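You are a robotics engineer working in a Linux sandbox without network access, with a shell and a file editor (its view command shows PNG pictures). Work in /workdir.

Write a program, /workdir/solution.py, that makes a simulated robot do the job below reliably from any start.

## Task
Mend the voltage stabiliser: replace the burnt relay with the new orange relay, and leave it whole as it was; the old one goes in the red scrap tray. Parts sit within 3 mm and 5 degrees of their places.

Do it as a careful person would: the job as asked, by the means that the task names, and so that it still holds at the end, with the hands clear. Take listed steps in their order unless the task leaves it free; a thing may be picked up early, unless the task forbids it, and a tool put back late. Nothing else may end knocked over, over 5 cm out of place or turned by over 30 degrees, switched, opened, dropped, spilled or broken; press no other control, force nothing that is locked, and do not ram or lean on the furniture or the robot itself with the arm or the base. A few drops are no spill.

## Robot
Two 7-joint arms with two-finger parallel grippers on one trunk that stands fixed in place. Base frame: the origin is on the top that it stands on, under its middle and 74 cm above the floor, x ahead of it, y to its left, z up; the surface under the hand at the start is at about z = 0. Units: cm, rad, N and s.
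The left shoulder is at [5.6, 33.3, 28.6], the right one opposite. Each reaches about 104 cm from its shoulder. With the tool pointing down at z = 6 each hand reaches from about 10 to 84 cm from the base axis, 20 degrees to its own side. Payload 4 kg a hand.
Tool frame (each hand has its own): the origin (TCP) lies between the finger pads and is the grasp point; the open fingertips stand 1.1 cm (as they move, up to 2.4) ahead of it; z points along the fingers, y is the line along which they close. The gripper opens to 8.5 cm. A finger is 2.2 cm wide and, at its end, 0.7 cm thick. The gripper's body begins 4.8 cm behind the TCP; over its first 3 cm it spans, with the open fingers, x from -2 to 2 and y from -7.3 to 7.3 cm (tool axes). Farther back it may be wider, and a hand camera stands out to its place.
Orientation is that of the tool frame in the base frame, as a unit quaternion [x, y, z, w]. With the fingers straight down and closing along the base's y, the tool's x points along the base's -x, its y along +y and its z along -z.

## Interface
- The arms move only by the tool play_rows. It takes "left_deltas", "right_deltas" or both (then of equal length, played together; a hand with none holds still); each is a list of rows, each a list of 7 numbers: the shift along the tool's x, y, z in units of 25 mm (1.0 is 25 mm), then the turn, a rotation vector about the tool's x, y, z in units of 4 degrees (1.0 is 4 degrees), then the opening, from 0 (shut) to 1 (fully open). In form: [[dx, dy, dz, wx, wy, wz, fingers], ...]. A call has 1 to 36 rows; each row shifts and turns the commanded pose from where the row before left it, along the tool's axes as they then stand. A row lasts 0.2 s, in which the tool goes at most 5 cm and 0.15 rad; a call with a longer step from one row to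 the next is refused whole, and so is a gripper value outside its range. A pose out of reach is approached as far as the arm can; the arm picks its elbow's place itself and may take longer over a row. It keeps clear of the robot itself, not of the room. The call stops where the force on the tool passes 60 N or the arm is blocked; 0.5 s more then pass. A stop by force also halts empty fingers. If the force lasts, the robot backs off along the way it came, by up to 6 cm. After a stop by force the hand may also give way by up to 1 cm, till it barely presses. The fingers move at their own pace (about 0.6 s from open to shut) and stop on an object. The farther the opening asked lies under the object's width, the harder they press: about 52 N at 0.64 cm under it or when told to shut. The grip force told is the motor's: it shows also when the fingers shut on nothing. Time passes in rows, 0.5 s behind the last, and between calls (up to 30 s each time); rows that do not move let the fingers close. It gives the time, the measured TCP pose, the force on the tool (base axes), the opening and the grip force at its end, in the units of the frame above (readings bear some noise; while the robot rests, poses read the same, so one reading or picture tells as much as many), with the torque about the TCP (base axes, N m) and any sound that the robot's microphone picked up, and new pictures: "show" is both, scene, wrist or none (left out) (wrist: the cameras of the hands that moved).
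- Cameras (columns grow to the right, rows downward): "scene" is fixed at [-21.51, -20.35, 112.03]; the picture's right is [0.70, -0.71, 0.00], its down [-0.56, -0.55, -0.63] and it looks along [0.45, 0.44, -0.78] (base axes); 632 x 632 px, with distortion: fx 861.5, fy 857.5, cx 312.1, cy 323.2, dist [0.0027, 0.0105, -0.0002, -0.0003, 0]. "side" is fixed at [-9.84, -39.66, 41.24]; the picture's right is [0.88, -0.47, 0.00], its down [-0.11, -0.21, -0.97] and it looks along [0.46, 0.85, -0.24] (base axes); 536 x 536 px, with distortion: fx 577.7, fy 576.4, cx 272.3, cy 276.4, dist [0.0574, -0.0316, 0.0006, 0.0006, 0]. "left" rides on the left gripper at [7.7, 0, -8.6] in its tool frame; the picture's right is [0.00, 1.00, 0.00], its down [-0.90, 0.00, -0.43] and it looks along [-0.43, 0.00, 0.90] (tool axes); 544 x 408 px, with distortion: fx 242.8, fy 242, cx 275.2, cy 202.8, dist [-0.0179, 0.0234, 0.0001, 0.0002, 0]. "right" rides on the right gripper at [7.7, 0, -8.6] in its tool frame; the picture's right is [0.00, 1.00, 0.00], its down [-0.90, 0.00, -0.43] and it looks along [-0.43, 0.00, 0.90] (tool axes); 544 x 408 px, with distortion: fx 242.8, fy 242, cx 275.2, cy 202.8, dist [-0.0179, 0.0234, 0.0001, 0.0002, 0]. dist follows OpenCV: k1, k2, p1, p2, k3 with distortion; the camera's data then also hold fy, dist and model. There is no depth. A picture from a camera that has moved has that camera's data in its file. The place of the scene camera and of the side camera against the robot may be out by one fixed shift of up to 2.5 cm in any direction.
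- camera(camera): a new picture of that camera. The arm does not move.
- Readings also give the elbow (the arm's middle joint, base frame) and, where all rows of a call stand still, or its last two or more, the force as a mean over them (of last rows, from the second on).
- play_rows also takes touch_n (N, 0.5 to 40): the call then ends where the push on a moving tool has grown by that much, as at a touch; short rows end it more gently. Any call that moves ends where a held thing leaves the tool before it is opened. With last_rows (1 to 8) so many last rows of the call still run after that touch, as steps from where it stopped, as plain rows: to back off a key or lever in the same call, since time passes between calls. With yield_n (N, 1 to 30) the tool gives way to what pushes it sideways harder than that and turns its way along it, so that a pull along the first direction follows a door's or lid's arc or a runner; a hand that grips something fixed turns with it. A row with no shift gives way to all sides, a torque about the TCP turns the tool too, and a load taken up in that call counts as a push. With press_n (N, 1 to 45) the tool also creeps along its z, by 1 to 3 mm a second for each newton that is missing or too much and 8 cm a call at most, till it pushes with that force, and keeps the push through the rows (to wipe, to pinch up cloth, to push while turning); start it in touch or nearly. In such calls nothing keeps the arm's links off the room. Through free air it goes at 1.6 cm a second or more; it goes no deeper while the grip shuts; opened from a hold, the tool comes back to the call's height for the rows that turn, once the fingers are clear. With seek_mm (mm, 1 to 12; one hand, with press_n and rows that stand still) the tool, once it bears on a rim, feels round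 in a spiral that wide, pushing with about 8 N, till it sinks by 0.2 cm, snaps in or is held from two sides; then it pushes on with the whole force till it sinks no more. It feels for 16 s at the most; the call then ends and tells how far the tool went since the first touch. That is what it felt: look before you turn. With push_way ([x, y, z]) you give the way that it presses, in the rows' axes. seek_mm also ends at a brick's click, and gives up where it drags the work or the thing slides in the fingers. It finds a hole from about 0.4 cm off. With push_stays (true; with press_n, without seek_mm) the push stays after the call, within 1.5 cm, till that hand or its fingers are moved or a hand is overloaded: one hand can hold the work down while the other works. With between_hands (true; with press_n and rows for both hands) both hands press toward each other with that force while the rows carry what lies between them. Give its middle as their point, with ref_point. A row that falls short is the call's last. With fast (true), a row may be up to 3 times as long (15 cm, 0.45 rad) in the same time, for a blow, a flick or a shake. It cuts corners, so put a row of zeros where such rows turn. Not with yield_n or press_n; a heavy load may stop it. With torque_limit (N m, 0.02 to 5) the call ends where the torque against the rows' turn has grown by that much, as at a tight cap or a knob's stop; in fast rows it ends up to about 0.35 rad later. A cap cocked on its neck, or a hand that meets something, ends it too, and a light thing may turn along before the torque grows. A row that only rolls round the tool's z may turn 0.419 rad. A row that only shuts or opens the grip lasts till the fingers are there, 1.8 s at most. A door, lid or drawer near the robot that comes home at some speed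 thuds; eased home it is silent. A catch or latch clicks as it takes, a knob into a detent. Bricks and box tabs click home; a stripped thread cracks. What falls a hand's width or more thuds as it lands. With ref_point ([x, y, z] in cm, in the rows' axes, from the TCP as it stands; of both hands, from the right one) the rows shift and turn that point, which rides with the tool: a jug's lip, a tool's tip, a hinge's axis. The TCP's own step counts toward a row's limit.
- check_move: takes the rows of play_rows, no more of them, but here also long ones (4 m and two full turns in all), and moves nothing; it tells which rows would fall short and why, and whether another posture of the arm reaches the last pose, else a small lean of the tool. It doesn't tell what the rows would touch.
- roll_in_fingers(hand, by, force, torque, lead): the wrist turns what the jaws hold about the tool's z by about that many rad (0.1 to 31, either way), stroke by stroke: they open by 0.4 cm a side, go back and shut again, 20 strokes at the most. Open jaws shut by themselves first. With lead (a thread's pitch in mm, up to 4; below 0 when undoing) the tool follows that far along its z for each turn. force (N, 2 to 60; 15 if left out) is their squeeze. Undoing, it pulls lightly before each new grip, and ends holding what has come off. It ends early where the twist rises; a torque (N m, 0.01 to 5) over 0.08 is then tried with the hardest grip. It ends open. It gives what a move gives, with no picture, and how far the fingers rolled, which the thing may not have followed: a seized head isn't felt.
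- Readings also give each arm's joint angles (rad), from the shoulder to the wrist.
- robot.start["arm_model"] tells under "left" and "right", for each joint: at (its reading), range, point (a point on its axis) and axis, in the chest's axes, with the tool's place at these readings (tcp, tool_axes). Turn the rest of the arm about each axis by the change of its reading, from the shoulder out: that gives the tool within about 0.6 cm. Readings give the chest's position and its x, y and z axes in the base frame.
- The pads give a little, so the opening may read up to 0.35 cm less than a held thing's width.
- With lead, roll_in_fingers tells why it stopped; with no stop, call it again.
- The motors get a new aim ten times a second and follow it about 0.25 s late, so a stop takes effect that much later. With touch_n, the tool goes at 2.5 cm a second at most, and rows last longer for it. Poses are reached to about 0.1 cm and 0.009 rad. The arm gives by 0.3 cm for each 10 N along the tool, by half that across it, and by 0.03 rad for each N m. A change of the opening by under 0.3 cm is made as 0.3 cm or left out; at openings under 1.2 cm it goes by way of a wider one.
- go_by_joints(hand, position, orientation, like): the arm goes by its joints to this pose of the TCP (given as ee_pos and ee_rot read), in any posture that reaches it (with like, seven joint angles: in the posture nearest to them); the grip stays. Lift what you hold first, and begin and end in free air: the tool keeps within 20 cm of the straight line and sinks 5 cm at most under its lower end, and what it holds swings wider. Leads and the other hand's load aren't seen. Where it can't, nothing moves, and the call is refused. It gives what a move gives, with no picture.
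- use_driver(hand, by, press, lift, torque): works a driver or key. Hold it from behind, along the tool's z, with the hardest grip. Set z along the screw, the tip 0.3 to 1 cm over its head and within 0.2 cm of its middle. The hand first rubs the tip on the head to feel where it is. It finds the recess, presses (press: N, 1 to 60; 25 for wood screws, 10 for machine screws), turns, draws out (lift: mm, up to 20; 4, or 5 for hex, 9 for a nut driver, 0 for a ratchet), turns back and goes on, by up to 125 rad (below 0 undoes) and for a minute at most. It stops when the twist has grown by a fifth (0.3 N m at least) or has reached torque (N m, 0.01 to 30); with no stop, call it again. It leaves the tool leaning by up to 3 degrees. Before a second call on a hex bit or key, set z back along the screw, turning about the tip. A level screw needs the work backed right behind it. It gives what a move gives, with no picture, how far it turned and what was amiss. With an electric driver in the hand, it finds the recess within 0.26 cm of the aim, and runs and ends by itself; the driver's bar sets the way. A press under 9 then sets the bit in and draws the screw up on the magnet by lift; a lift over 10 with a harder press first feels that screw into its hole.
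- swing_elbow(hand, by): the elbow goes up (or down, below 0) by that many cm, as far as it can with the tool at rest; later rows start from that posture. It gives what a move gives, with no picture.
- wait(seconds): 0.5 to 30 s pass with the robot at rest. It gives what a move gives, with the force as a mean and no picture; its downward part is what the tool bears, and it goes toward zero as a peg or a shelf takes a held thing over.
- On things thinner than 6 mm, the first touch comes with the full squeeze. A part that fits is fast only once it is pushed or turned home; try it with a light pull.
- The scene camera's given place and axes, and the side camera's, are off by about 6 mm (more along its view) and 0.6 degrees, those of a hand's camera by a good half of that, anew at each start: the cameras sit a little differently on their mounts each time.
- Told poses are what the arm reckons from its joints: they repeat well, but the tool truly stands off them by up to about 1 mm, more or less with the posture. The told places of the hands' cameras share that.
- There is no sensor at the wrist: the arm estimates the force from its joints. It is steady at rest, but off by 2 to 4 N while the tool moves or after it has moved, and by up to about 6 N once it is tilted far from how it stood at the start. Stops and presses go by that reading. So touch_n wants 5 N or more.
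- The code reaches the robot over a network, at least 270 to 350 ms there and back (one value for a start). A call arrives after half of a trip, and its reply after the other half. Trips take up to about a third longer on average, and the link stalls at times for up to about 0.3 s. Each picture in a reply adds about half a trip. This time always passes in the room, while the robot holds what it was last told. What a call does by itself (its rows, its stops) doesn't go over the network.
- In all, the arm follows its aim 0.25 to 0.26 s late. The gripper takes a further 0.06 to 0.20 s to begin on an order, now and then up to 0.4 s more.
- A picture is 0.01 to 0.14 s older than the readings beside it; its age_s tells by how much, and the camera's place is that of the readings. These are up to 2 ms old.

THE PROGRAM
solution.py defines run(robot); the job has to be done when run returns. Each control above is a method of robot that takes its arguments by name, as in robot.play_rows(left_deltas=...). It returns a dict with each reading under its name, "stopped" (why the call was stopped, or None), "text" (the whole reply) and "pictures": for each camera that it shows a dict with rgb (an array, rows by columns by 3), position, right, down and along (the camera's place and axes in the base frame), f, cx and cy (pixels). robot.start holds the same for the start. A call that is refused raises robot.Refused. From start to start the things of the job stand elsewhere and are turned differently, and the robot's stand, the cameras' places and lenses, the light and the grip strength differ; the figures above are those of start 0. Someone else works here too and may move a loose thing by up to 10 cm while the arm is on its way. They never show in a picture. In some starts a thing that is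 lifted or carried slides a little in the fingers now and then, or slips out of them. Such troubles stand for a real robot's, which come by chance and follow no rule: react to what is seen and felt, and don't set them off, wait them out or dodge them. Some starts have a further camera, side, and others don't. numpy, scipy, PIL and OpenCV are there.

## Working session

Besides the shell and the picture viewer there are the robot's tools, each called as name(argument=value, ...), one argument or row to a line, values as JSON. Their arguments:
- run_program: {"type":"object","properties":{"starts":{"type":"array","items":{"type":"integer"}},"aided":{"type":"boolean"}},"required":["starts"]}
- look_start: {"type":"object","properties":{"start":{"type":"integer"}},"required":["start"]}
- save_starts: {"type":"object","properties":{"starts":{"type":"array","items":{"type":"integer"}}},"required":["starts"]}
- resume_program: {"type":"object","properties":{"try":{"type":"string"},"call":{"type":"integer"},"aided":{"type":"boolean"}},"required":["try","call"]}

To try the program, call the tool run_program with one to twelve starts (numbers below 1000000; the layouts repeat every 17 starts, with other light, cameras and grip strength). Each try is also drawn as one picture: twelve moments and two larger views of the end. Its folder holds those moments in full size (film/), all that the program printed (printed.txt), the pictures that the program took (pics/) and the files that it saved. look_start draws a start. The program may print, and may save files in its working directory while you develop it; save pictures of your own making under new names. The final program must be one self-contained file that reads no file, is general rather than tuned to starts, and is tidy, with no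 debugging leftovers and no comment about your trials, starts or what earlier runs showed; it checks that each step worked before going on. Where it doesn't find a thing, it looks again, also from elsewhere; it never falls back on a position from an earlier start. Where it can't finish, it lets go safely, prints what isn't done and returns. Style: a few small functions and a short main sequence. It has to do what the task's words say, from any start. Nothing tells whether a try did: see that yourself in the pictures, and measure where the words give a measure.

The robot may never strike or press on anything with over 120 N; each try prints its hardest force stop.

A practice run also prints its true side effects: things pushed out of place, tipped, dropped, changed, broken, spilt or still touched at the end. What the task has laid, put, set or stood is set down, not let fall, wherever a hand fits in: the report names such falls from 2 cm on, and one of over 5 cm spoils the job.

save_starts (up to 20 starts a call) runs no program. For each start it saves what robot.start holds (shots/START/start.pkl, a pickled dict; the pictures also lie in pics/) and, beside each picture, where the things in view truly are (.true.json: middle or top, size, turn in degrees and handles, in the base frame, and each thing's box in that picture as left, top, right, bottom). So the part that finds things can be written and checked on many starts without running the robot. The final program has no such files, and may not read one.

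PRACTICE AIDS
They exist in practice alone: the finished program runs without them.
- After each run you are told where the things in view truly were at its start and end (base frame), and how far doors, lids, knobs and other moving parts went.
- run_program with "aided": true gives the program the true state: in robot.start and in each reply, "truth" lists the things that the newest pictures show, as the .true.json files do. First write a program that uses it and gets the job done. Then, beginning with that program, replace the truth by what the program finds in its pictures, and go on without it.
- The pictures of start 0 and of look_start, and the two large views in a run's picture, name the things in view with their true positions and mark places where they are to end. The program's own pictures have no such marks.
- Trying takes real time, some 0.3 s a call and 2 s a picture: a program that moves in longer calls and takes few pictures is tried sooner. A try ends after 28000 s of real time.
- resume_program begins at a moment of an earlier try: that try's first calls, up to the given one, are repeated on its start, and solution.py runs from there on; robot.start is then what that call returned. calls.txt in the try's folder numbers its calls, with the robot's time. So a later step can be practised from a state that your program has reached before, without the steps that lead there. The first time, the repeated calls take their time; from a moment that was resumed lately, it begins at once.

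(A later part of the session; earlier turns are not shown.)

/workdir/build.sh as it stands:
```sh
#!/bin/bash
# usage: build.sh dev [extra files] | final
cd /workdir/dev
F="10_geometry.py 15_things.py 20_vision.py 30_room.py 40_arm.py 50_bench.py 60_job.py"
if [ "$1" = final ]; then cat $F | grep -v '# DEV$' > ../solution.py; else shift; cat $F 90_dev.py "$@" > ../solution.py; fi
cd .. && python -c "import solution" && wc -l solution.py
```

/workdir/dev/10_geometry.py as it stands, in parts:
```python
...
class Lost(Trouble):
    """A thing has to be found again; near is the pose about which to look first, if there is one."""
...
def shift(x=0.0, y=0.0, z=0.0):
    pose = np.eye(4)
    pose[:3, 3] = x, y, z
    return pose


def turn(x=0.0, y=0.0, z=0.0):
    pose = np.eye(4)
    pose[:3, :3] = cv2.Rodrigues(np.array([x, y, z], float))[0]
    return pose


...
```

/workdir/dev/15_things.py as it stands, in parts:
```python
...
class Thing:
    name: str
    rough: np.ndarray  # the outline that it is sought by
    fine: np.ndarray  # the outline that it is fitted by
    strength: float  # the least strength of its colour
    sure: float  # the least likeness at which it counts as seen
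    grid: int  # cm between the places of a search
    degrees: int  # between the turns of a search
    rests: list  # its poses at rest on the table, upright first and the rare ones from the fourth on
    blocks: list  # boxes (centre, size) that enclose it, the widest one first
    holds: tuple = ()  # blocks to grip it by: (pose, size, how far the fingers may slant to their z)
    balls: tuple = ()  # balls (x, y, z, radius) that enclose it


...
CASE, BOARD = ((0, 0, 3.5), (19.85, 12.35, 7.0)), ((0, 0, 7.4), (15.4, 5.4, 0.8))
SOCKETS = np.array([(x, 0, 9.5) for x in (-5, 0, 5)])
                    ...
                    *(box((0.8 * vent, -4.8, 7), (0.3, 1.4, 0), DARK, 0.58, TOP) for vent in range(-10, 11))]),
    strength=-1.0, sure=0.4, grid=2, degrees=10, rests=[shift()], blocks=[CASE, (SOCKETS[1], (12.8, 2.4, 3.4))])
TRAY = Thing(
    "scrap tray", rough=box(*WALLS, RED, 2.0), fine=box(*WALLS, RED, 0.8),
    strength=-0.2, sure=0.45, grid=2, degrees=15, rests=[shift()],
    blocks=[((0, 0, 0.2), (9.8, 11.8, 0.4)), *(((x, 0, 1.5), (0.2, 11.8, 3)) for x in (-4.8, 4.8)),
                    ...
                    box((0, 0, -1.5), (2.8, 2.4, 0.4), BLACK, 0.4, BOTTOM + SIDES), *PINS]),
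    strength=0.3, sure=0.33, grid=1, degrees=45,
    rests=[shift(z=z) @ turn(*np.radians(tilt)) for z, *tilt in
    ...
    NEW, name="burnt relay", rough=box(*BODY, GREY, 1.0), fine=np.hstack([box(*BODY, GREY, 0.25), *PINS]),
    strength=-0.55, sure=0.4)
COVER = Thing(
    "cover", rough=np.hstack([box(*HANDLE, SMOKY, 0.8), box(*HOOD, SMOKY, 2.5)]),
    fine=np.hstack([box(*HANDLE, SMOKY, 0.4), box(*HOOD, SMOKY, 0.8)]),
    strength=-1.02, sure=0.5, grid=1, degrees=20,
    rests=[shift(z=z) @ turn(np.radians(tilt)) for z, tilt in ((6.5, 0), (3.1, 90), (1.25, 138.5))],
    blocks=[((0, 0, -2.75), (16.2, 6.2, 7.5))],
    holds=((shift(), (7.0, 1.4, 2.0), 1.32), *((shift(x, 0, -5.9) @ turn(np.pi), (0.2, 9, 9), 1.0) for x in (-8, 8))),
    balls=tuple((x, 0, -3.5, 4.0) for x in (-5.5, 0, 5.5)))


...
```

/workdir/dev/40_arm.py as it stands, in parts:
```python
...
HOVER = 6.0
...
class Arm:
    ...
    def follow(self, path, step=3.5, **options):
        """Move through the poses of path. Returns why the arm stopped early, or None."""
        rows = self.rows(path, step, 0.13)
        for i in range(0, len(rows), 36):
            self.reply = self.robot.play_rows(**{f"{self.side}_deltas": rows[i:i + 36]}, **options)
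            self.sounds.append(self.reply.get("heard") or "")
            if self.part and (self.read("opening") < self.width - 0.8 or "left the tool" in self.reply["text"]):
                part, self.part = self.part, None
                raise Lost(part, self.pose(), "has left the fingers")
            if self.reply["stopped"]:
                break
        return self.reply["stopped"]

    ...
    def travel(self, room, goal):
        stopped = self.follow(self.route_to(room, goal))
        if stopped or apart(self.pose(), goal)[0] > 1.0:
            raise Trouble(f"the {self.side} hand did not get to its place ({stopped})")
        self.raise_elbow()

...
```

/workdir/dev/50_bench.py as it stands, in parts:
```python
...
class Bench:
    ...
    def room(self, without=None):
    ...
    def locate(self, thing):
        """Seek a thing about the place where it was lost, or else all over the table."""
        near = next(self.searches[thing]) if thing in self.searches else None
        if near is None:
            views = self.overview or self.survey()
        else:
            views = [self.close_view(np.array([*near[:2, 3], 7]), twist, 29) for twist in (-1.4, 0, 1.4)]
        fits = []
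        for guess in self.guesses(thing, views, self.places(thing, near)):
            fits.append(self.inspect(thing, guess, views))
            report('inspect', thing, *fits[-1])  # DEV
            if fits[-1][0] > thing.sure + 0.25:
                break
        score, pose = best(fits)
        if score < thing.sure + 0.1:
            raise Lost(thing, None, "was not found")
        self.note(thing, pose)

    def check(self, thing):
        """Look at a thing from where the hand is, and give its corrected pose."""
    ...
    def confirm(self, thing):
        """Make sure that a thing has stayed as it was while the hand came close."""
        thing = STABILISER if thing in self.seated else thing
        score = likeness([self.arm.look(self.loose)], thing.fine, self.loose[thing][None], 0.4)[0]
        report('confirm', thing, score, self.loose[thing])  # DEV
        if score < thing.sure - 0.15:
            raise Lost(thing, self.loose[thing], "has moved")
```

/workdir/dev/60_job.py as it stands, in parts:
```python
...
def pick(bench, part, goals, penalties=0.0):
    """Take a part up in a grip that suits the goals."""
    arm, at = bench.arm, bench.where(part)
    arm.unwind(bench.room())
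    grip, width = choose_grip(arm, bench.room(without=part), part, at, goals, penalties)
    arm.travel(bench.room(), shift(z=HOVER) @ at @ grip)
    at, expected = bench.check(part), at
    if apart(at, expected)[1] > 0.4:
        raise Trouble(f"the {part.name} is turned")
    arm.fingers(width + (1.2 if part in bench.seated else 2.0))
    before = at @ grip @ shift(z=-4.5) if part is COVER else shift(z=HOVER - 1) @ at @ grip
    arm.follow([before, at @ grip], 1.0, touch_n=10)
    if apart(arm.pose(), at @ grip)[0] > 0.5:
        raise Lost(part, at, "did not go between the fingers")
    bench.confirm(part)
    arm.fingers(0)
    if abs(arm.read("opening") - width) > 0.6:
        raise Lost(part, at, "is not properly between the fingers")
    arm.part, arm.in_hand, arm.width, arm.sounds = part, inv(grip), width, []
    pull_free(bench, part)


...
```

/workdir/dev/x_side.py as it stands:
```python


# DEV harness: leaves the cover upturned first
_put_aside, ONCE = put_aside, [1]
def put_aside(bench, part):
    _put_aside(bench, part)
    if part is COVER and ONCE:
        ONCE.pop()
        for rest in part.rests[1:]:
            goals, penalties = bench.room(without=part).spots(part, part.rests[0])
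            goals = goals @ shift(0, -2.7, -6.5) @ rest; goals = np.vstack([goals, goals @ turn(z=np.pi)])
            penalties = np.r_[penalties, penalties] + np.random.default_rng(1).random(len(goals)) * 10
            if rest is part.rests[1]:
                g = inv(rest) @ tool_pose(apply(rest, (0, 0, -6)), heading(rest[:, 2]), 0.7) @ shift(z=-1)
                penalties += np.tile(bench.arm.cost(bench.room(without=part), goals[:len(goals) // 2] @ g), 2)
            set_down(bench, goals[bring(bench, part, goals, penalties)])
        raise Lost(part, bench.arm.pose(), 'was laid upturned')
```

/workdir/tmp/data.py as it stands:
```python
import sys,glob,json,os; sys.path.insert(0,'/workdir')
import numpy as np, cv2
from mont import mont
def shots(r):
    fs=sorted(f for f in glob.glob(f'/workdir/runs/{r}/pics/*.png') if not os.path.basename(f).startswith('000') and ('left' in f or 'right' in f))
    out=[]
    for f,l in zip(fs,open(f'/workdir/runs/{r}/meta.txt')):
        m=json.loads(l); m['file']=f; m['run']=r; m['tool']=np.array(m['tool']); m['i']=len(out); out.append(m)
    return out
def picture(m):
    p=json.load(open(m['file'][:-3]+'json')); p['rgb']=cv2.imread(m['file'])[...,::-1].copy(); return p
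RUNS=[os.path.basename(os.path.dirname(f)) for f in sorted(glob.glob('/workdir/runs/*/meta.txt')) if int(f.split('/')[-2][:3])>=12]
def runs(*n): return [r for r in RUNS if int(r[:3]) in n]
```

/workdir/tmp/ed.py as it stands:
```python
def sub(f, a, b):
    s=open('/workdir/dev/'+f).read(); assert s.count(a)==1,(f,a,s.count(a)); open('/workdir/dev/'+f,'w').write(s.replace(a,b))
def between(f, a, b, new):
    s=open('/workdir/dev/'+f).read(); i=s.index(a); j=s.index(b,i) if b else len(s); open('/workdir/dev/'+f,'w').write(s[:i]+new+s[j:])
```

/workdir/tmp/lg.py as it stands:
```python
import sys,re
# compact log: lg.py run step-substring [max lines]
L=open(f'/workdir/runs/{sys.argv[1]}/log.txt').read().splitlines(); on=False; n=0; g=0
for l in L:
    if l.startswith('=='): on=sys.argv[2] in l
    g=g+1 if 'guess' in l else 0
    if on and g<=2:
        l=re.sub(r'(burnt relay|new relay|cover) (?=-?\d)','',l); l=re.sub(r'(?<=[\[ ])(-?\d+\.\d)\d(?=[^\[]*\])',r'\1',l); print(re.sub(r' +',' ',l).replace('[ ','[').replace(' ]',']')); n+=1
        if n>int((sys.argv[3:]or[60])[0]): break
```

View /workdir/runs/031_start38/film.png

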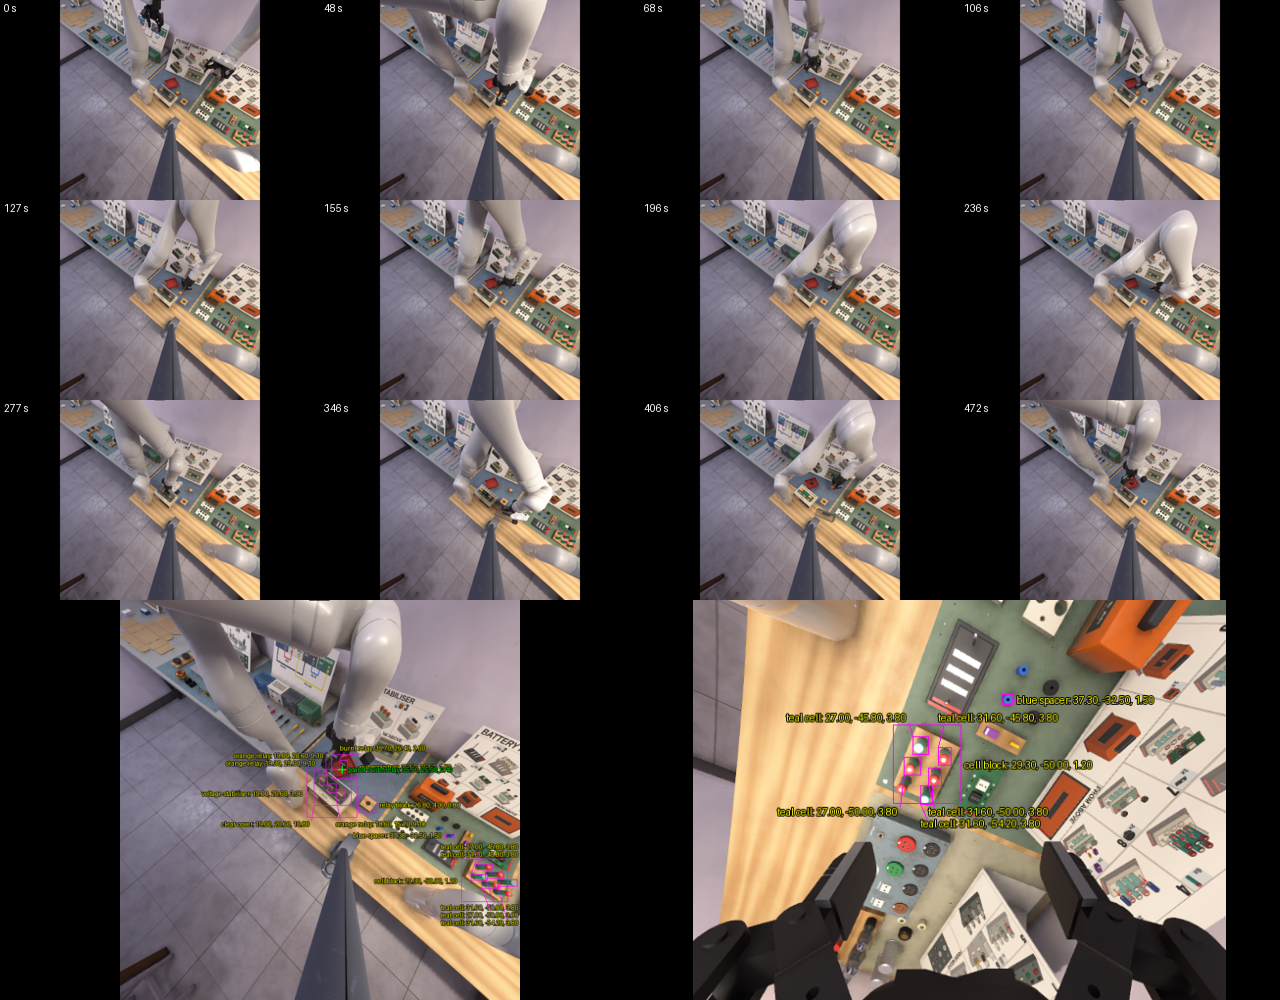

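```bash
cd /workdir && python tmp/lg.py 031_start38 'stand_on_table cover' 70; cat runs/031_start38/log.txt | grep -n "DROP\|!!\|==" 
```

```text
== stand_on_table cover t 258.6 cpu 75
 grip? 5.7 [17.9 -0.7 15.3 -0.8 -0.0] [16. -4. 6.5] [38.4 -1.3 8.3 -0. -0.0]
check #23 stabiliser 0.83 [18.9 20.6 0.] err [-0.0 0.0 0.] yaw -179.9 tilt 0/0
confirm #24 stabiliser 0.45 [18.9 20.6 0.] err [-0.0 0.0 0.] yaw -179.9 tilt 0/0
 set [0.0 0.1 0.1]
check #25 0.97 [16.0 -3.9 6.5] err [0.0 -0.0 -0.] yaw -179.9 tilt 0/0
 grip? 35.0 [38.2 -1.3 7.6 1.5 -0.9] [11.6 -11.3 3.1] [45.1 -1.4 3.4 1.9 0.6]
check #26 0.46 [16.1 -3.9 6.5] err [0.1 -0.0 -0.] yaw -177.1 tilt 0/0
!! Trouble: the cover is not where it was.
 guess #29 0.96 [16. -3.8 6.2] err [-0.0 0.0 -0.2] yaw -179.9 tilt 0/0
 guess #29 0.55 [14.9 -0.0 6.2] err [-1.0 3.8 -0.2] yaw 0.0 tilt 0/0
inspect #31 0.86 [15.9 -3.8 6.5] err [-0.0 0.0 0.] yaw -179.9 tilt 0/0
1:== look_around stabiliser t 0.0 cpu 1
11:== stand_on_table new relay t 93.3 cpu 40
15:DROP new relay
16:!! Trouble: the new relay has left the fingers.
30:== stand_on_table cover t 258.6 cpu 75
38:!! Trouble: the cover is not where it was.
44:== single_out burnt relay t 346.3 cpu 90
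46:== scrap burnt relay t 354.6 cpu 90
54:== fit new relay t 386.9 cpu 92
65:== fit cover t 428.1 cpu 94
76:!! The stabiliser is mended.
```

```bash
cd /workdir/tmp && cat show.py | head -30; python show.py 031_start38:25,26 2>&1 | tail -3
```

```text
from vis import *
# show.py run:i,i,i ...
ims=[];lab=[]
for a in sys.argv[1:]:
    r,I=a.split(':'); S=shots(r)
    for i in I.split(','): ims.append(cv2.imread(S[int(i)]['file'])); lab.append(r[-2:]+'#'+i)
sheet(ims,3,lab)
```

View /workdir/tmp/m.png

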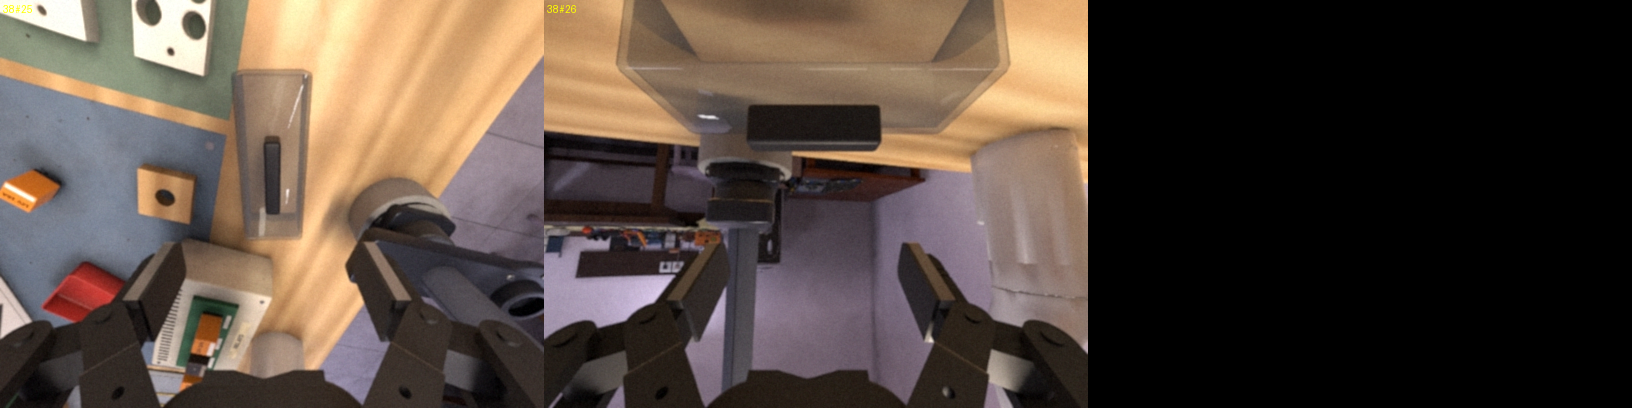

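```bash
cd /workdir && PYTHONPATH=tmp python - <<'E'
from ed import *
f='dev/15_things.py'
sub(f,"""    sure: float  # the least likeness at which it counts as seen
""","""    found: float  # the least likeness at which a search has found it
    there: float  # the least likeness at which it is still where it was
""")
sub(f,"strength=-1.0, sure=0.4, grid=2, degrees=10, rests=[shift()], blocks=[CASE, (SOCKETS[1], (12.8, 2.4, 3.4))])","strength=-1.0, found=0.5, there=0.4, grid=2, degrees=10, rests=[shift()],\n    blocks=[CASE, (SOCKETS[1], (12.8, 2.4, 3.4))])")
sub(f,"sure=0.45","found=0.55, there=0.45")
sub(f,"sure=0.33","found=0.43, there=0.33")
sub(f,"strength=-0.55, sure=0.4","strength=-0.55, found=0.5, there=0.4")
sub(f,"sure=0.5,","found=0.6, there=0.38,")
f='dev/50_bench.py'
sub(f,"thing.sure + 0.25","thing.found + 0.15")
sub(f,"thing.sure + 0.1","thing.found")
sub(f,"thing.sure - 0.15","thing.there - 0.15")
sub(f,"score < thing.sure","score < thing.there")
E
grep -n "sure" dev/*.py tmp/*.py | head; ./build.sh dev x_side.py
```

```text
dev/15_things.py:35:    sure: float  # the least likeness at which it counts as seen
dev/15_things.py:59:    strength=-1.0, sure=0.4, grid=2, degrees=10, rests=[shift()], blocks=[CASE, (SOCKETS[1], (12.8, 2.4, 3.4))])
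dev/15_things.py:62:    strength=-0.2, sure=0.45, grid=2, degrees=15, rests=[shift()],
dev/15_things.py:69:    strength=0.3, sure=0.33, grid=1, degrees=45,
dev/15_things.py:75:    strength=-0.55, sure=0.4)
dev/15_things.py:79:    strength=-1.02, sure=0.5, grid=1, degrees=20,
dev/50_bench.py:160:            if fits[-1][0] > thing.sure + 0.25:
dev/50_bench.py:163:        if score < thing.sure + 0.1:
dev/50_bench.py:176:        if score < thing.sure:
dev/50_bench.py:182:        """Make sure that a thing has stayed as it was while the hand came close."""
1124 solution.pyTraceback (most recent call last):
  File "<stdin>", line 3, in <module>
  File "/workdir/tmp/ed.py", line 2, in sub
    s=open('/workdir/dev/'+f).read(); assert s.count(a)==1,(f,a,s.count(a)); open('/workdir/dev/'+f,'w').write(s.replace(a,b))
      ~~~~^^^^^^^^^^^^^^^^^^^
FileNotFoundError: [Errno 2] No such file or directory: '/workdir/dev/dev/15_things.py'
```

run_program(
  starts=[38],
  aided=true,
)

```text
start 38: the program ran to its end; ended at 472 s after 194 calls; force stops 0; side effects: none; picture: runs/032_start38/film.png
truly, at the start (base frame, cm): voltage stabiliser middle [19.0, 20.6, 3.9], turned -94.0 degrees; orange relay middle [19.3, 25.6, 9.1], turned 86.0 degrees; orange relay middle [18.6, 15.7, 9.1], turned 86.0 degrees; orange relay middle [30.9, 13.6, 1.2], turned -143.0 degrees; clear cover middle [19.0, 20.6, 10.8], turned -94.0 degrees; burnt relay middle [19.0, 20.6, 9.1], turned 86.0 degrees; red scrap tray top [35.5, 25.5, 0.4], turned 59.0 degrees; orange pack cover middle [46.3, -15.5, 6.6], turned -90.0 degrees; relay block middle [26.8, 4.0, 0.8], turned -90.0 degrees; cell holder middle [36.3, -15.5, 0.9], turned -90.0 degrees; cell holder middle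 [26.8, -15.5, 0.9], turned -90.0 degrees; yellow banana plug middle [40.7, 58.2, 0.6], turned 90.0 degrees; leaflet middle [59.4, 23.1, 13.3], turned -80.0 degrees; yellow banana plug middle [40.7, 63.4, 0.6], turned 90.0 degrees; red scrap tray middle [35.5, 25.5, 1.5], turned -121.0 degrees; yellow banana lead middle [28.5, 60.8, 0.3]
truly, at the end (base frame, cm): voltage stabiliser middle [19.0, 20.7, 3.9], turned -94.0 degrees; orange relay middle [19.3, 25.6, 9.1], turned 86.0 degrees; orange relay middle [18.7, 15.7, 9.1], turned 86.0 degrees; orange relay middle [19.0, 20.6, 9.1], turned 87.0 degrees; clear cover middle [19.0, 20.7, 10.8], turned -94.0 degrees; burnt relay middle [35.7, 25.4, 2.6], turned 89.0 degrees; red scrap tray top [35.5, 25.5, 0.4], turned 59.0 degrees; red scrap tray middle [35.5, 25.5, 1.5], turned -121.0 degrees; relay block middle [26.8, 4.0, 0.8], turned -90.0 degrees; teal cell middle [31.6, -45.8, 3.8], turned -60.0 degrees; teal cell middle [27.0, -45.8, 3.8], turned 160.0 degrees; teal cell middle [31.6, -50.0, 3.8], turned 80.0 degrees; teal cell middle [27.0, -50.0, 3.8], turned 90.0 degrees; teal cell middle [31.6, -54.2, 3.8], turned 10.0 degrees; blue spacer middle [37.3, -32.5, 1.5], turned 90.0 degrees; cell block middle [29.3, -50.0, 1.2], turned -90.0 degrees
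Trouble: the cover is not where it was.
Trouble: the cover has moved.
The stabiliser is mended.
```

```bash
cd /workdir && PYTHONPATH=tmp python - <<'E'
from ed import *
f='15_things.py'
sub(f,"""    sure: float  # the least likeness at which it counts as seen
""","""    found: float  # the least likeness at which a search has found it
    there: float  # the least likeness at which it is still where it was
""")
sub(f,"strength=-1.0, sure=0.4, grid=2, degrees=10, rests=[shift()], blocks=[CASE, (SOCKETS[1], (12.8, 2.4, 3.4))])","strength=-1.0, found=0.5, there=0.4, grid=2, degrees=10, rests=[shift()],\n    blocks=[CASE, (SOCKETS[1], (12.8, 2.4, 3.4))])")
sub(f,"sure=0.45","found=0.55, there=0.45")
sub(f,"sure=0.33","found=0.43, there=0.33")
sub(f,"strength=-0.55, sure=0.4","strength=-0.55, found=0.5, there=0.4")
sub(f,"sure=0.5,","found=0.6, there=0.38,")
f='50_bench.py'
sub(f,"thing.sure + 0.25","thing.found + 0.15")
sub(f,"thing.sure + 0.1","thing.found")
sub(f,"thing.sure - 0.15","thing.there - 0.15")
sub(f,"score < thing.sure","score < thing.there")
E
grep -n "\.sure" dev/*.py tmp/*.py | head; ./build.sh dev x_side.py;  python tmp/lg.py 032_start38 'stand_on_table cover' 70 | grep -v guess
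```

```text
1126 solution.py
== stand_on_table cover t 185.7 cpu 56
 grip? 5.8 [17.9 -0.7 15.3 2.2 0.0] [34. 40. 6.5] [28.7 0.2 8.3 -0.2 0.0]
check #16 stabiliser 0.9 [18.8 20.6 0.] err [-0.1 0.0 0.] yaw -179.9 tilt 0/0
confirm #17 stabiliser 0.46 [18.8 20.6 0.] err [-0.1 0.0 0.] yaw -179.9 tilt 0/0
 set [0.0 -0.1 0.0]
check #18 0.83 [34.1 39.9 6.5] err [0.0 -0. 0.] yaw 180.0 tilt 0/0
 grip? 23.1 [28.8 0.2 7.6 -1.8 -0.9] [11.6 -11.3 3.1] [45.1 -1.4 3.4 1.9 0.6]
check #19 0.35 [34.1 39.7 6.5] err [0.0 -0.1 0.] yaw -179.0 tilt 0/0
!! Trouble: the cover is not where it was.
inspect #24 0.89 [34.0 39.9 6.5] err [-0.0 -0. 0.] yaw 180.0 tilt 0/0
```

```bash
cd /workdir && python tmp/lg.py 032_start38 'fit cover' 70 | grep -v guess; grep -h "^confirm.*cover" runs/02[2-9]*/log.txt runs/03*/log.txt | cut -c1-60
```

```text
== fit cover t 355.8 cpu 77
 grip? 2.9 [28.8 0.2 8.3 -0.2 0.0] [18.9 20.6 13.5] [17.9 -0.7 15.3 2.2 0.0]
check #34 0.93 [34.0 39.8 6.5] err [-0.0 -0.0 0.] yaw -179.9 tilt 0/0
confirm #35 -0.05 [34.0 39.8 6.5] err [7.5 1.0 0.] yaw -176.9 tilt 0/0
!! Trouble: the cover has moved.
inspect #40 0.77 [26.4 38.7 6.5] err [-0.0 -0.0 0.] yaw 179.6 tilt 0/0
 grip? 25.6 [21.1 0.2 7.6 1.2 0.8] [18.9 20.6 13.5] [18.1 -0.7 14.6 -2.4 0.8]
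check #41 0.63 [26.2 38.8 6.5] err [-0.2 0.0 0.] yaw 179.7 tilt 0/0
confirm #42 0.54 [26.2 38.8 6.5] err [-0.2 0.0 0.] yaw 179.7 tilt 0/0
 held #43 0 [18.9 20.6 19.4] err [-0.0 0.0 0.0] yaw -179.8 tilt 0/1
check #43 stabiliser 0.48 [18.8 20.5 0.] err [-0.1 -0.0 0.] yaw 180.0 tilt 0/0
 held #44 0 [18.8 20.5 15.7] err [-0.0 -0.0 0.1] yaw -179.9 tilt 0/1
confirm #44 stabiliser 0.34 [18.8 20.5 0.] err [-0.1 -0.0 0.] yaw 180.0 tilt 0/0
 touch [0.0 -0. 0.1] ['']
 pressed [0.0 0.0 0.0] ['', 'snap']
 eased [0.0 0.0 0.] [1.4, 4.3, 2.5]
!! The stabiliser is mended.
confirm #27 cover 1.0 [13.95 -8.28  6.5 ] err [-0.05 -0.08  
confirm #36 cover 1.0 [  9.99 -14.06   6.5 ] err [-0.01 -0.1
confirm #29 cover 0.86 [34.27 39.93  6.5 ] err [0.07 0.03 0.
confirm #33 cover 0.83 [10.05 13.92  6.5 ] err [-0.05 -0.08 
confirm #123 cover 0.83 [34.54 17.71  6.5 ] err [-0.06 -0.09
confirm #155 cover 0.89 [40.02 27.94  6.5 ] err [0.02 0.04 0
confirm #162 cover 0.82 [39.95 27.92  6.5 ] err [ 0.05 -0.08
confirm #51 cover 0.77 [34.01 17.84  6.5 ] err [ 0.01 -0.06 
confirm #40 cover 0.46 [ 9.65 15.33  6.5 ] err [ 0.05 -0.47 
confirm #47 cover 0.7 [ 9.63 15.81  6.5 ] err [ 0.03 -0.09  
confirm #42 cover 0.84 [16.04 -3.93  6.5 ] err [ 0.04 -0.03 
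confirm #35 cover -0.05 [34.07 39.89  6.5 ] err [7.57 1.09 0
confirm #42 cover 0.54 [26.23 38.81  6.5 ] err [-0.27  0.01 
```

```bash
cd /workdir && PYTHONPATH=tmp python - <<'E'
from ed import *
f='60_job.py'
sub(f,"""    arm.travel(bench.room(), shift(z=HOVER) @ at @ grip)
""","""    up, back = (1.0, HOVER) if part is COVER else (HOVER, 0.0)
    arm.travel(bench.room(), shift(z=up) @ at @ grip @ shift(z=-back))
""")
sub(f,"""    before = at @ grip @ shift(z=-4.5) if part is COVER else shift(z=HOVER - 1) @ at @ grip
    arm.follow([before, at @ grip], 1.0, touch_n=10)
""","""    arm.follow([shift(z=up - 1) @ at @ grip @ shift(z=-back), at @ grip], 1.0, touch_n=10)
""")
E
./build.sh dev x_side.py
```

```text
1126 solution.py
```

run_program(
  starts=[38],
  aided=true,
)

```text
start 38: the program ran to its end; ended at 524 s after 218 calls; force stops 0; side effects: none; picture: runs/033_start38/film.png
truly, at the start (base frame, cm): voltage stabiliser middle [19.0, 20.6, 3.9], turned -94.0 degrees; orange relay middle [19.3, 25.6, 9.1], turned 86.0 degrees; orange relay middle [18.6, 15.7, 9.1], turned 86.0 degrees; orange relay middle [30.9, 13.6, 1.2], turned -143.0 degrees; clear cover middle [19.0, 20.6, 10.8], turned -94.0 degrees; burnt relay middle [19.0, 20.6, 9.1], turned 86.0 degrees; red scrap tray top [35.5, 25.5, 0.4], turned 59.0 degrees; orange pack cover middle [46.3, -15.5, 6.6], turned -90.0 degrees; relay block middle [26.8, 4.0, 0.8], turned -90.0 degrees; cell holder middle [36.3, -15.5, 0.9], turned -90.0 degrees; cell holder middle [26.8, -15.5, 0.9], turned -90.0 degrees; yellow banana plug middle [40.7, 58.2, 0.6], turned 90.0 degrees; leaflet middle [59.4, 23.1, 13.3], turned -80.0 degrees; yellow banana plug middle [40.7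, 63.4, 0.6], turned 90.0 degrees; red scrap tray middle [35.5, 25.5, 1.5], turned -121.0 degrees; yellow banana lead middle [28.5, 60.8, 0.3]
truly, at the end (base frame, cm): voltage stabiliser middle [19.0, 20.6, 3.9], turned -94.0 degrees; orange relay middle [19.3, 25.6, 9.1], turned 86.0 degrees; orange relay middle [18.6, 15.7, 9.1], turned 86.0 degrees; orange relay middle [19.0, 20.6, 9.1], turned 86.0 degrees; clear cover middle [19.0, 20.6, 10.8], turned 86.0 degrees; burnt relay middle [35.7, 25.5, 2.6], turned 89.0 degrees; red scrap tray top [35.5, 25.5, 0.4], turned 59.0 degrees; red scrap tray middle [35.5, 25.5, 1.5], turned -121.0 degrees; relay block middle [26.8, 4.0, 0.8], turned -90.0 degrees; teal cell middle [31.6, -45.8, 3.8], turned -60.0 degrees; teal cell middle [27.0, -45.8, 3.8], turned 160.0 degrees; teal cell middle [31.6, -50.0, 3.8], turned 80.0 degrees; teal cell middle [27.0, -50.0, 3.8], turned 90.0 degrees; teal cell middle [31.6, -54.2, 3.8], turned 10.0 degrees; blue spacer middle [37.3, -32.5, 1.5], turned 90.0 degrees; cell block middle [29.3, -50.0, 1.2], turned -90.0 degrees
Trouble: the cover did not go between the fingers.
The stabiliser is mended.
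```

```bash
cd /workdir && python tmp/lg.py 033_start38 'stand_on_table cover' 70 | grep -v guess;  python tmp/lg.py 033_start38 'fit cover' 70 | grep -v guess; grep -n -i "touch\|stop" runs/033_start38/joints.txt | cut -c1-170
```

```text
== stand_on_table cover t 189.9 cpu 55
 grip? 5.8 [17.9 -0.7 15.3 -0.8 -0.0] [16. 0. 6.5] [34.5 -1.2 8.3 -0.2 -0.0]
check #16 stabiliser 0.82 [18.9 20.6 0.] err [-0.0 0.0 0.] yaw -179.8 tilt 0/0
confirm #17 stabiliser 0.45 [18.9 20.6 0.] err [-0.0 0.0 0.] yaw -179.8 tilt 0/0
 set [0.0 0.1 0.0]
check #18 0.97 [16.0 0.0 6.5] err [-0.0 -0.0 0.] yaw 179.6 tilt 0/0
 grip? 30.5 [34.5 -1.2 7.6 -1.8 0.9] [11.6 -11.3 3.1] [45.1 -1.4 3.4 -1.1 -0.6]
check #19 0.88 [16.1 0. 6.5] err [-0. -0.1 0.] yaw 179.6 tilt 0/0
confirm #20 0.6 [16.1 0. 6.5] err [-0. -0.1 0.] yaw 179.6 tilt 0/0
 set [0.0 0.0 0.1]
 grip? 6.6 [34.9 -1.3 4.0 -1.2 0.6] [16.7 -4. 1.2] [45.5 -1.4 6.8 1.4 -0.2]
check #21 0.62 [11.3 -11.6 3.1] err [-0.4 -0.2 0.] yaw -177.3 tilt 90/90
!! Trouble: the cover did not go between the fingers.
inspect #26 0.53 [11.6 -11.3 3.1] err [-0.1 0.0 0.] yaw -0.2 tilt 90/90
inspect #28 0.33 [12.1 -11.0 3.1] err [0.4 0.3 0.] yaw 0.0 tilt 90/90
inspect #30 0.67 [11.6 -11.3 3.1] err [-0.1 0.0 0.] yaw -0.1 tilt 90/90
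 grip? 14.2 [45.0 -1.4 4.6 1.9 0.5] [16. -2. 6.5] [36.8 -1.2 7.5 1.2 -1.0]
check #31 0.58 [11.5 -11.2 3.1] err [-0.1 0.0 0.] yaw -0.1 tilt 90/90
confirm #32 0.45 [11.5 -11.2 3.1] err [-0.1 0.0 0.] yaw -0.1 tilt 90/90
 set [-0.1 -0.0 0.0]
check #33 0.43 [15.7 -2. 6.5] err [-0.1 -0. 0.] yaw -7.8 tilt 0/0
== fit cover t 479.2 cpu 84
 grip? 3.3 [36.2 -1.3 8.3 -0.4 0.0] [18.9 20.6 13.5] [17.9 -0.7 15.3 2.2 0.0]
check #43 0.85 [15.9 -1.9 6.5] err [0.0 0.0 0.] yaw 0.2 tilt 0/0
confirm #44 0.79 [15.9 -1.9 6.5] err [0.0 0.0 0.] yaw 0.2 tilt 0/0
 held #45 0 [18.8 20.6 19.3] err [-0.0 0.0 -0.0] yaw 0.3 tilt 0/0
check #45 stabiliser 0.61 [18.8 20.6 0.] err [-0.1 0.0 0.] yaw -180.0 tilt 0/0
 held #46 0 [18.8 20.6 15.7] err [-0.1 -0.0 -0.] yaw 0.3 tilt 0/0
confirm #46 stabiliser 0.52 [18.8 20.6 0.] err [-0.1 0.0 0.] yaw -180.0 tilt 0/0
 touch [0.0 -0.0 0.0] ['']
 pressed [0.0 -0. -0.0] ['', 'snap']
 eased [0.0 -0. -0.0] [2.7, 4.7, 5.2]
!! The stabiliser is mended.
20:133.8 12 [43.39 -0.67  2.89  1.71 -0.18] [ 0.7   0.71  0.23  1.93 -0.61  0.6  -1.05]  stopped in row 23 (left hand): the force on the tool changed by as much as was as
32:185.3 15 [43.73 -0.71  3.47  1.75  0.96] [ 1.27  1.1   0.14  1.48  0.62  1.29 -2.62]  stopped in row 24 (left hand): the force on the tool changed by as much as was as
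44:223.8 18 [34.46 -1.27  8.34 -0.3  -0.09] [ 1.44  0.5   0.19  2.08 -0.1   0.66  0.39]  stopped in row 23 (left hand): the force on the tool changed by as much as was as
57:263.7 21 [45.09 -1.47  3.55 -1.15 -0.61] [1.77 0.96 0.   1.48 0.49 1.18 0.56]  stopped in row 23 (left hand): the force on the tool changed by as much as was asked; th
64:282.3 22 [34.28 -1.31  7.84 -1.27  0.61] [ 0.52  0.64 -0.34  2.22 -0.78  0.58  2.48]  stopped in row 5 (left hand): the force on the tool changed by as much as was ask
85:393.6 33 [36.84 -1.26  7.58  1.25 -1.05] [ 0.72  1.03 -0.04  1.58 -0.6   1.45 -0.37]  stopped in row 23 (left hand): the force on the tool changed by as much as was as
99:433.3 38 [30.61 -0.26  4.28 -1.33 -0.26] [0.59 0.58 0.13 2.23 0.36 0.48 0.78]  stopped in row 24 (left hand): the force on the tool changed by as much as was asked; th
111:469.2 43 [18.08 -0.77 11.32 -0.87 -0.26] [ 0.96  0.25 -0.07  2.43  0.26  0.7   0.39]  stopped in row 14 (left hand): the force on the tool changed by as much as was a
126:509.9 47 [17.98 -0.77 15.39  2.27  0.09] [ 0.81  0.   -0.06  2.46  0.09  0.74 -2.43]  stopped in row 17 (left hand): the force on the tool changed by as much as was a
```

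```bash
cd /workdir && PYTHONPATH=tmp python - <<'E'
from ed import *
sub('15_things.py',"""    holds=((shift(), (7.0, 1.4, 2.0), 1.32), *((shift(x, 0, -5.9) @ turn(np.pi), (0.2, 9, 9), 1.0) for x in (-8, 8))),
""","""    holds=((shift(), (7.0, 1.4, 2.0), 1.32),
           *((shift(x, 0, -5.9) @ turn(np.pi), (0.2, 9, 9), 0.65) for x in (-8, 8))),
""")
sub('40_arm.py',"""raise Lost(part, self.pose(), "has left the fingers")""","""raise Lost(part, self.pose() @ self.in_hand, "has left the fingers")""")
sub('50_bench.py',"""            raise Lost(thing, None, "was not found")
""","""            raise Lost(thing, None, "was not found")
        if thing is COVER and near is not None and pose[:, 0] @ near[:, 0] < 0:
            pose = pose @ turn(z=np.pi)  # its two ends look alike
""")
E
./build.sh dev x_side.py
```

```text
1129 solution.py
```

run_program(
  starts=[38],
  aided=true,
)

```text
start 38: the program ran to its end; ended at 980 s after 389 calls; force stops 0; side effects: none; picture: runs/034_start38/film.png
truly, at the start (base frame, cm): voltage stabiliser middle [19.0, 20.6, 3.9], turned -94.0 degrees; orange relay middle [19.3, 25.6, 9.1], turned 86.0 degrees; orange relay middle [18.6, 15.7, 9.1], turned 86.0 degrees; orange relay middle [30.9, 13.6, 1.2], turned -143.0 degrees; clear cover middle [19.0, 20.6, 10.8], turned -94.0 degrees; burnt relay middle [19.0, 20.6, 9.1], turned 86.0 degrees; red scrap tray top [35.5, 25.5, 0.4], turned 59.0 degrees; orange pack cover middle [46.3, -15.5, 6.6], turned -90.0 degrees; relay block middle [26.8, 4.0, 0.8], turned -90.0 degrees; cell holder middle [36.3, -15.5, 0.9], turned -90.0 degrees; cell holder middle [26.8, -15.5, 0.9], turned -90.0 degrees; yellow banana plug middle [40.7, 58.2, 0.6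], turned 90.0 degrees; leaflet middle [59.4, 23.1, 13.3], turned -80.0 degrees; yellow banana plug middle [40.7, 63.4, 0.6], turned 90.0 degrees; red scrap tray middle [35.5, 25.5, 1.5], turned -121.0 degrees; yellow banana lead middle [28.5, 60.8, 0.3]
truly, at the end (base frame, cm): voltage stabiliser middle [19.0, 20.6, 3.9], turned -94.0 degrees; orange relay middle [19.3, 25.6, 9.1], turned 86.0 degrees; orange relay middle [18.6, 15.7, 9.1], turned 86.0 degrees; orange relay middle [40.1, 6.0, 2.2], turned 150.0 degrees; clear cover middle [14.9, -5.8, 3.2], turned 105.0 degrees; burnt relay middle [19.0, 20.6, 9.1], turned 86.0 degrees; red scrap tray top [35.5, 25.5, 0.4], turned 59.0 degrees; relay block middle [26.8, 4.0, 0.8], turned -90.0 degrees; cell holder middle [26.8, -15.5, 0.9], turned -90.0 degrees; teal cell middle [31.6, -45.8, 3.8], turned -60.0 degrees; teal cell middle [27.0, -45.8, 3.8], turned 160.0 degrees; cell holder middle [36.3, -15.5, 0.9], turned -90.0 degrees; teal cell middle [31.6, -50.0, 3.8], turned 80.0 degrees; teal cell middle [27.0, -50.0, 3.8], turned 90.0 degrees; teal cell middle [31.6, -54.2, 3.8], turned 10.0 degrees; orange pack cover middle [46.3, -15.5, 6.6], turned -90.0 degrees
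Trouble: the cover was laid upturned.
Trouble: the cover cannot be moved from where it seems to be.
Trouble: the cover cannot be moved from where it seems to be.
Trouble: the cover cannot be moved from where it seems to be.
Trouble: the cover cannot be moved from where it seems to be.
Trouble: the cover cannot be moved from where it seems to be.
Trouble: the cover cannot be moved from where it seems to be.
Trouble: the cover cannot be moved from where it seems to be.
Trouble: the cover cannot be moved from where it seems to be.
Trouble: the cover cannot be moved from where it seems to be.
Not done: take the cover off; find the burnt relay; put the burnt relay in the scrap tray; plug the new relay in; put the cover back.
```

```bash
cd /workdir && python tmp/lg.py 034_start38 'stand_on_table cover' 40 | grep -v guess | head -24; cd tmp; python show.py 034_start38:26,27,23
```

```text
== stand_on_table cover t 191.4 cpu 56
 grip? 5.8 [17.9 -0.7 15.3 2.2 0.0] [34. 40. 6.5] [28.7 0.2 8.3 -0.2 0.0]
check #16 stabiliser 0.91 [18.8 20.5 0.] err [-0.1 -0.0 0.] yaw -180.0 tilt 0/0
confirm #17 stabiliser 0.45 [18.8 20.5 0.] err [-0.1 -0.0 0.] yaw -180.0 tilt 0/0
 set [0.1 -0.0 0.0]
check #18 0.81 [34.2 39.8 6.5] err [0.0 -0.0 0.] yaw 179.9 tilt 0/0
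 grip? 38.0 [29.0 0.2 7.5 -1.8 -1.0] [9.3 -12.7 3.1] [46.0 -1.5 3.4 1.7 0.5]
check #19 0.53 [34.1 40.1 6.5] err [-0.0 0.2 0.] yaw -179.4 tilt 0/0
confirm #20 0.24 [34.1 40.1 6.5] err [-0.0 0.2 0.] yaw -179.4 tilt 0/0
 set [-0.1 -0.0 -0.1]
 grip? 12.1 [37.0 -1.3 3.7 -1.5 0.9] [11.3 -6. 1.2] [32.3 -1.2 6.8 -1.8 0.1]
 grip? 18.3 [37.0 -1.3 3.7 -1.5 1.0] [11.3 -6. 1.2] [32.4 -1.2 6.8 -1.8 0.2]
 grip? 71.9 [45.9 -1.5 4.5 1.7 0.2] [16.6 -5.3 1.2] [39.7 -1.2 1.6 -1.6 1.1]
check #21 0.68 [9.1 -12.7 3.1] err [-0.1 0.0 0.] yaw -179.7 tilt 90/90
confirm #22 0.65 [9.1 -12.7 3.1] err [-0.1 0.0 0.] yaw -179.7 tilt 90/90
 set [-0.0 -0.0 0.1]
!! Trouble: the cover was laid upturned.
inspect #27 0.7 [16.5 -5.2 1.2] err [-0.0 0.0 0.0] yaw -0.1 tilt 138/138
inspect #29 0.66 [16.5 -5.2 1.2] err [-0.0 0.0 0.0] yaw 0.0 tilt 138/138
inspect #31 0.73 [16.5 -5.2 1.2] err [-0.0 0.0 0.0] yaw -0.1 tilt 138/138
!! Trouble: the cover cannot be moved from where it seems to be.
inspect #36 0.66 [16.5 -5.2 1.2] err [-0.0 0.1 0.0] yaw -0.1 tilt 138/138
inspect #38 0.75 [16.5 -5.2 1.2] err [-0.0 0.0 0.0] yaw -0.1 tilt 138/138
inspect #40 0.31 [16.2 -0.9 1.2] err [3.1 5.0 0.0] yaw 169.4 tilt 138/138
```

View /workdir/tmp/m.png

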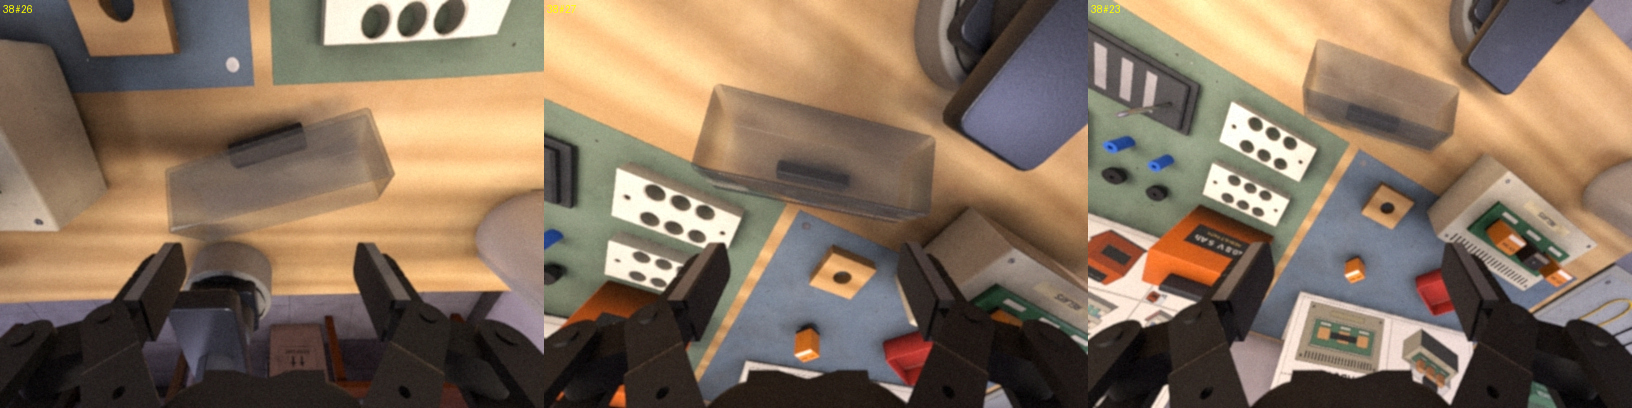

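```bash
cd /workdir && cat tmp/maps.py | head -40; sed -n '/laid upturned/,$p' runs/034_start38/log.txt | grep -v guess | head -12 | cut -c1-170
```

```text
import sys,pickle; sys.path.insert(0,'/workdir')
from data import *
import solution as s
from solution import *
from vis import FA, sheet
import builtins; print=builtins.print; s.log=lambda *a: None
class R:
    Refused=KeyError
    start=pickle.load(open('/workdir/shots/5/start.pkl','rb'))
    def check_move(s,**k): return {}
TH={t.name:t for t in (STABILISER,TRAY,NEW,BURNT,COVER)}
def sview(m):
    a=FA(); a.mount_error=np.array(m['mount']); a.m=m; return View(a,picture(m),{TH[n]:np.array(p) for n,p in m['loose'].items()})
def bench_at(r,i):
    S=shots(r); b=Bench(R()); b.arm,b.idle_arm=b.idle_arm,b.arm
    b.heights,b.bare=map_table([sview(m) for m in S[:4]])
    for m in (S[10],S[i]):
        b.loose={}
        for n,p in m['loose'].items(): b.note(TH[n],np.array(p))
    return b,S
def mapim(room):
    im=cv2.applyColorMap(np.uint8(room.heights.clip(0,27)*9),cv2.COLORMAP_JET); im[room.bare]=255
    im[::10,::10]=0
    return cv2.resize(im[::-1,:30:-1],None,fx=4,fy=4,interpolation=0)
if __name__=='__main__':
    ims=[]
    for r in runs(*map(int,sys.argv[1:])):
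        if len(shots(r))>10: b,S=bench_at(r,10); ims+=[mapim(b.room())]
    sheet(ims+[cv2.imread(S[1]['file']),cv2.imread(S[3]['file'])],3)
!! Trouble: the cover was laid upturned.
inspect #27 cover 0.7 [16.59 -5.26  1.25] err [-0.04  0.08  0.07] yaw -0.1 tilt 138/138
inspect #29 cover 0.66 [16.58 -5.25  1.25] err [-0.05  0.08  0.07] yaw 0.0 tilt 138/138
inspect #31 cover 0.73 [16.56 -5.27  1.25] err [-0.06  0.07  0.07] yaw -0.1 tilt 138/138
!! Trouble: the cover cannot be moved from where it seems to be.
inspect #36 cover 0.66 [16.57 -5.24  1.25] err [-0.06  0.1   0.07] yaw -0.1 tilt 138/138
inspect #38 cover 0.75 [16.57 -5.28  1.25] err [-0.06  0.06  0.07] yaw -0.1 tilt 138/138
inspect #40 cover 0.31 [16.25 -0.92  1.25] err [3.13 5.02 0.07] yaw 169.4 tilt 138/138
!! Trouble: the cover cannot be moved from where it seems to be.
inspect #45 cover 0.66 [16.55 -5.24  1.25] err [-0.08  0.1   0.07] yaw -0.1 tilt 138/138
inspect #47 cover 0.75 [16.56 -5.27  1.25] err [-0.06  0.07  0.07] yaw -0.0 tilt 138/138
inspect #49 cover 0.3 [23.82  4.27  3.1 ] err [11.6   9.78 -0.1 ] yaw 159.0 tilt 90/138
```

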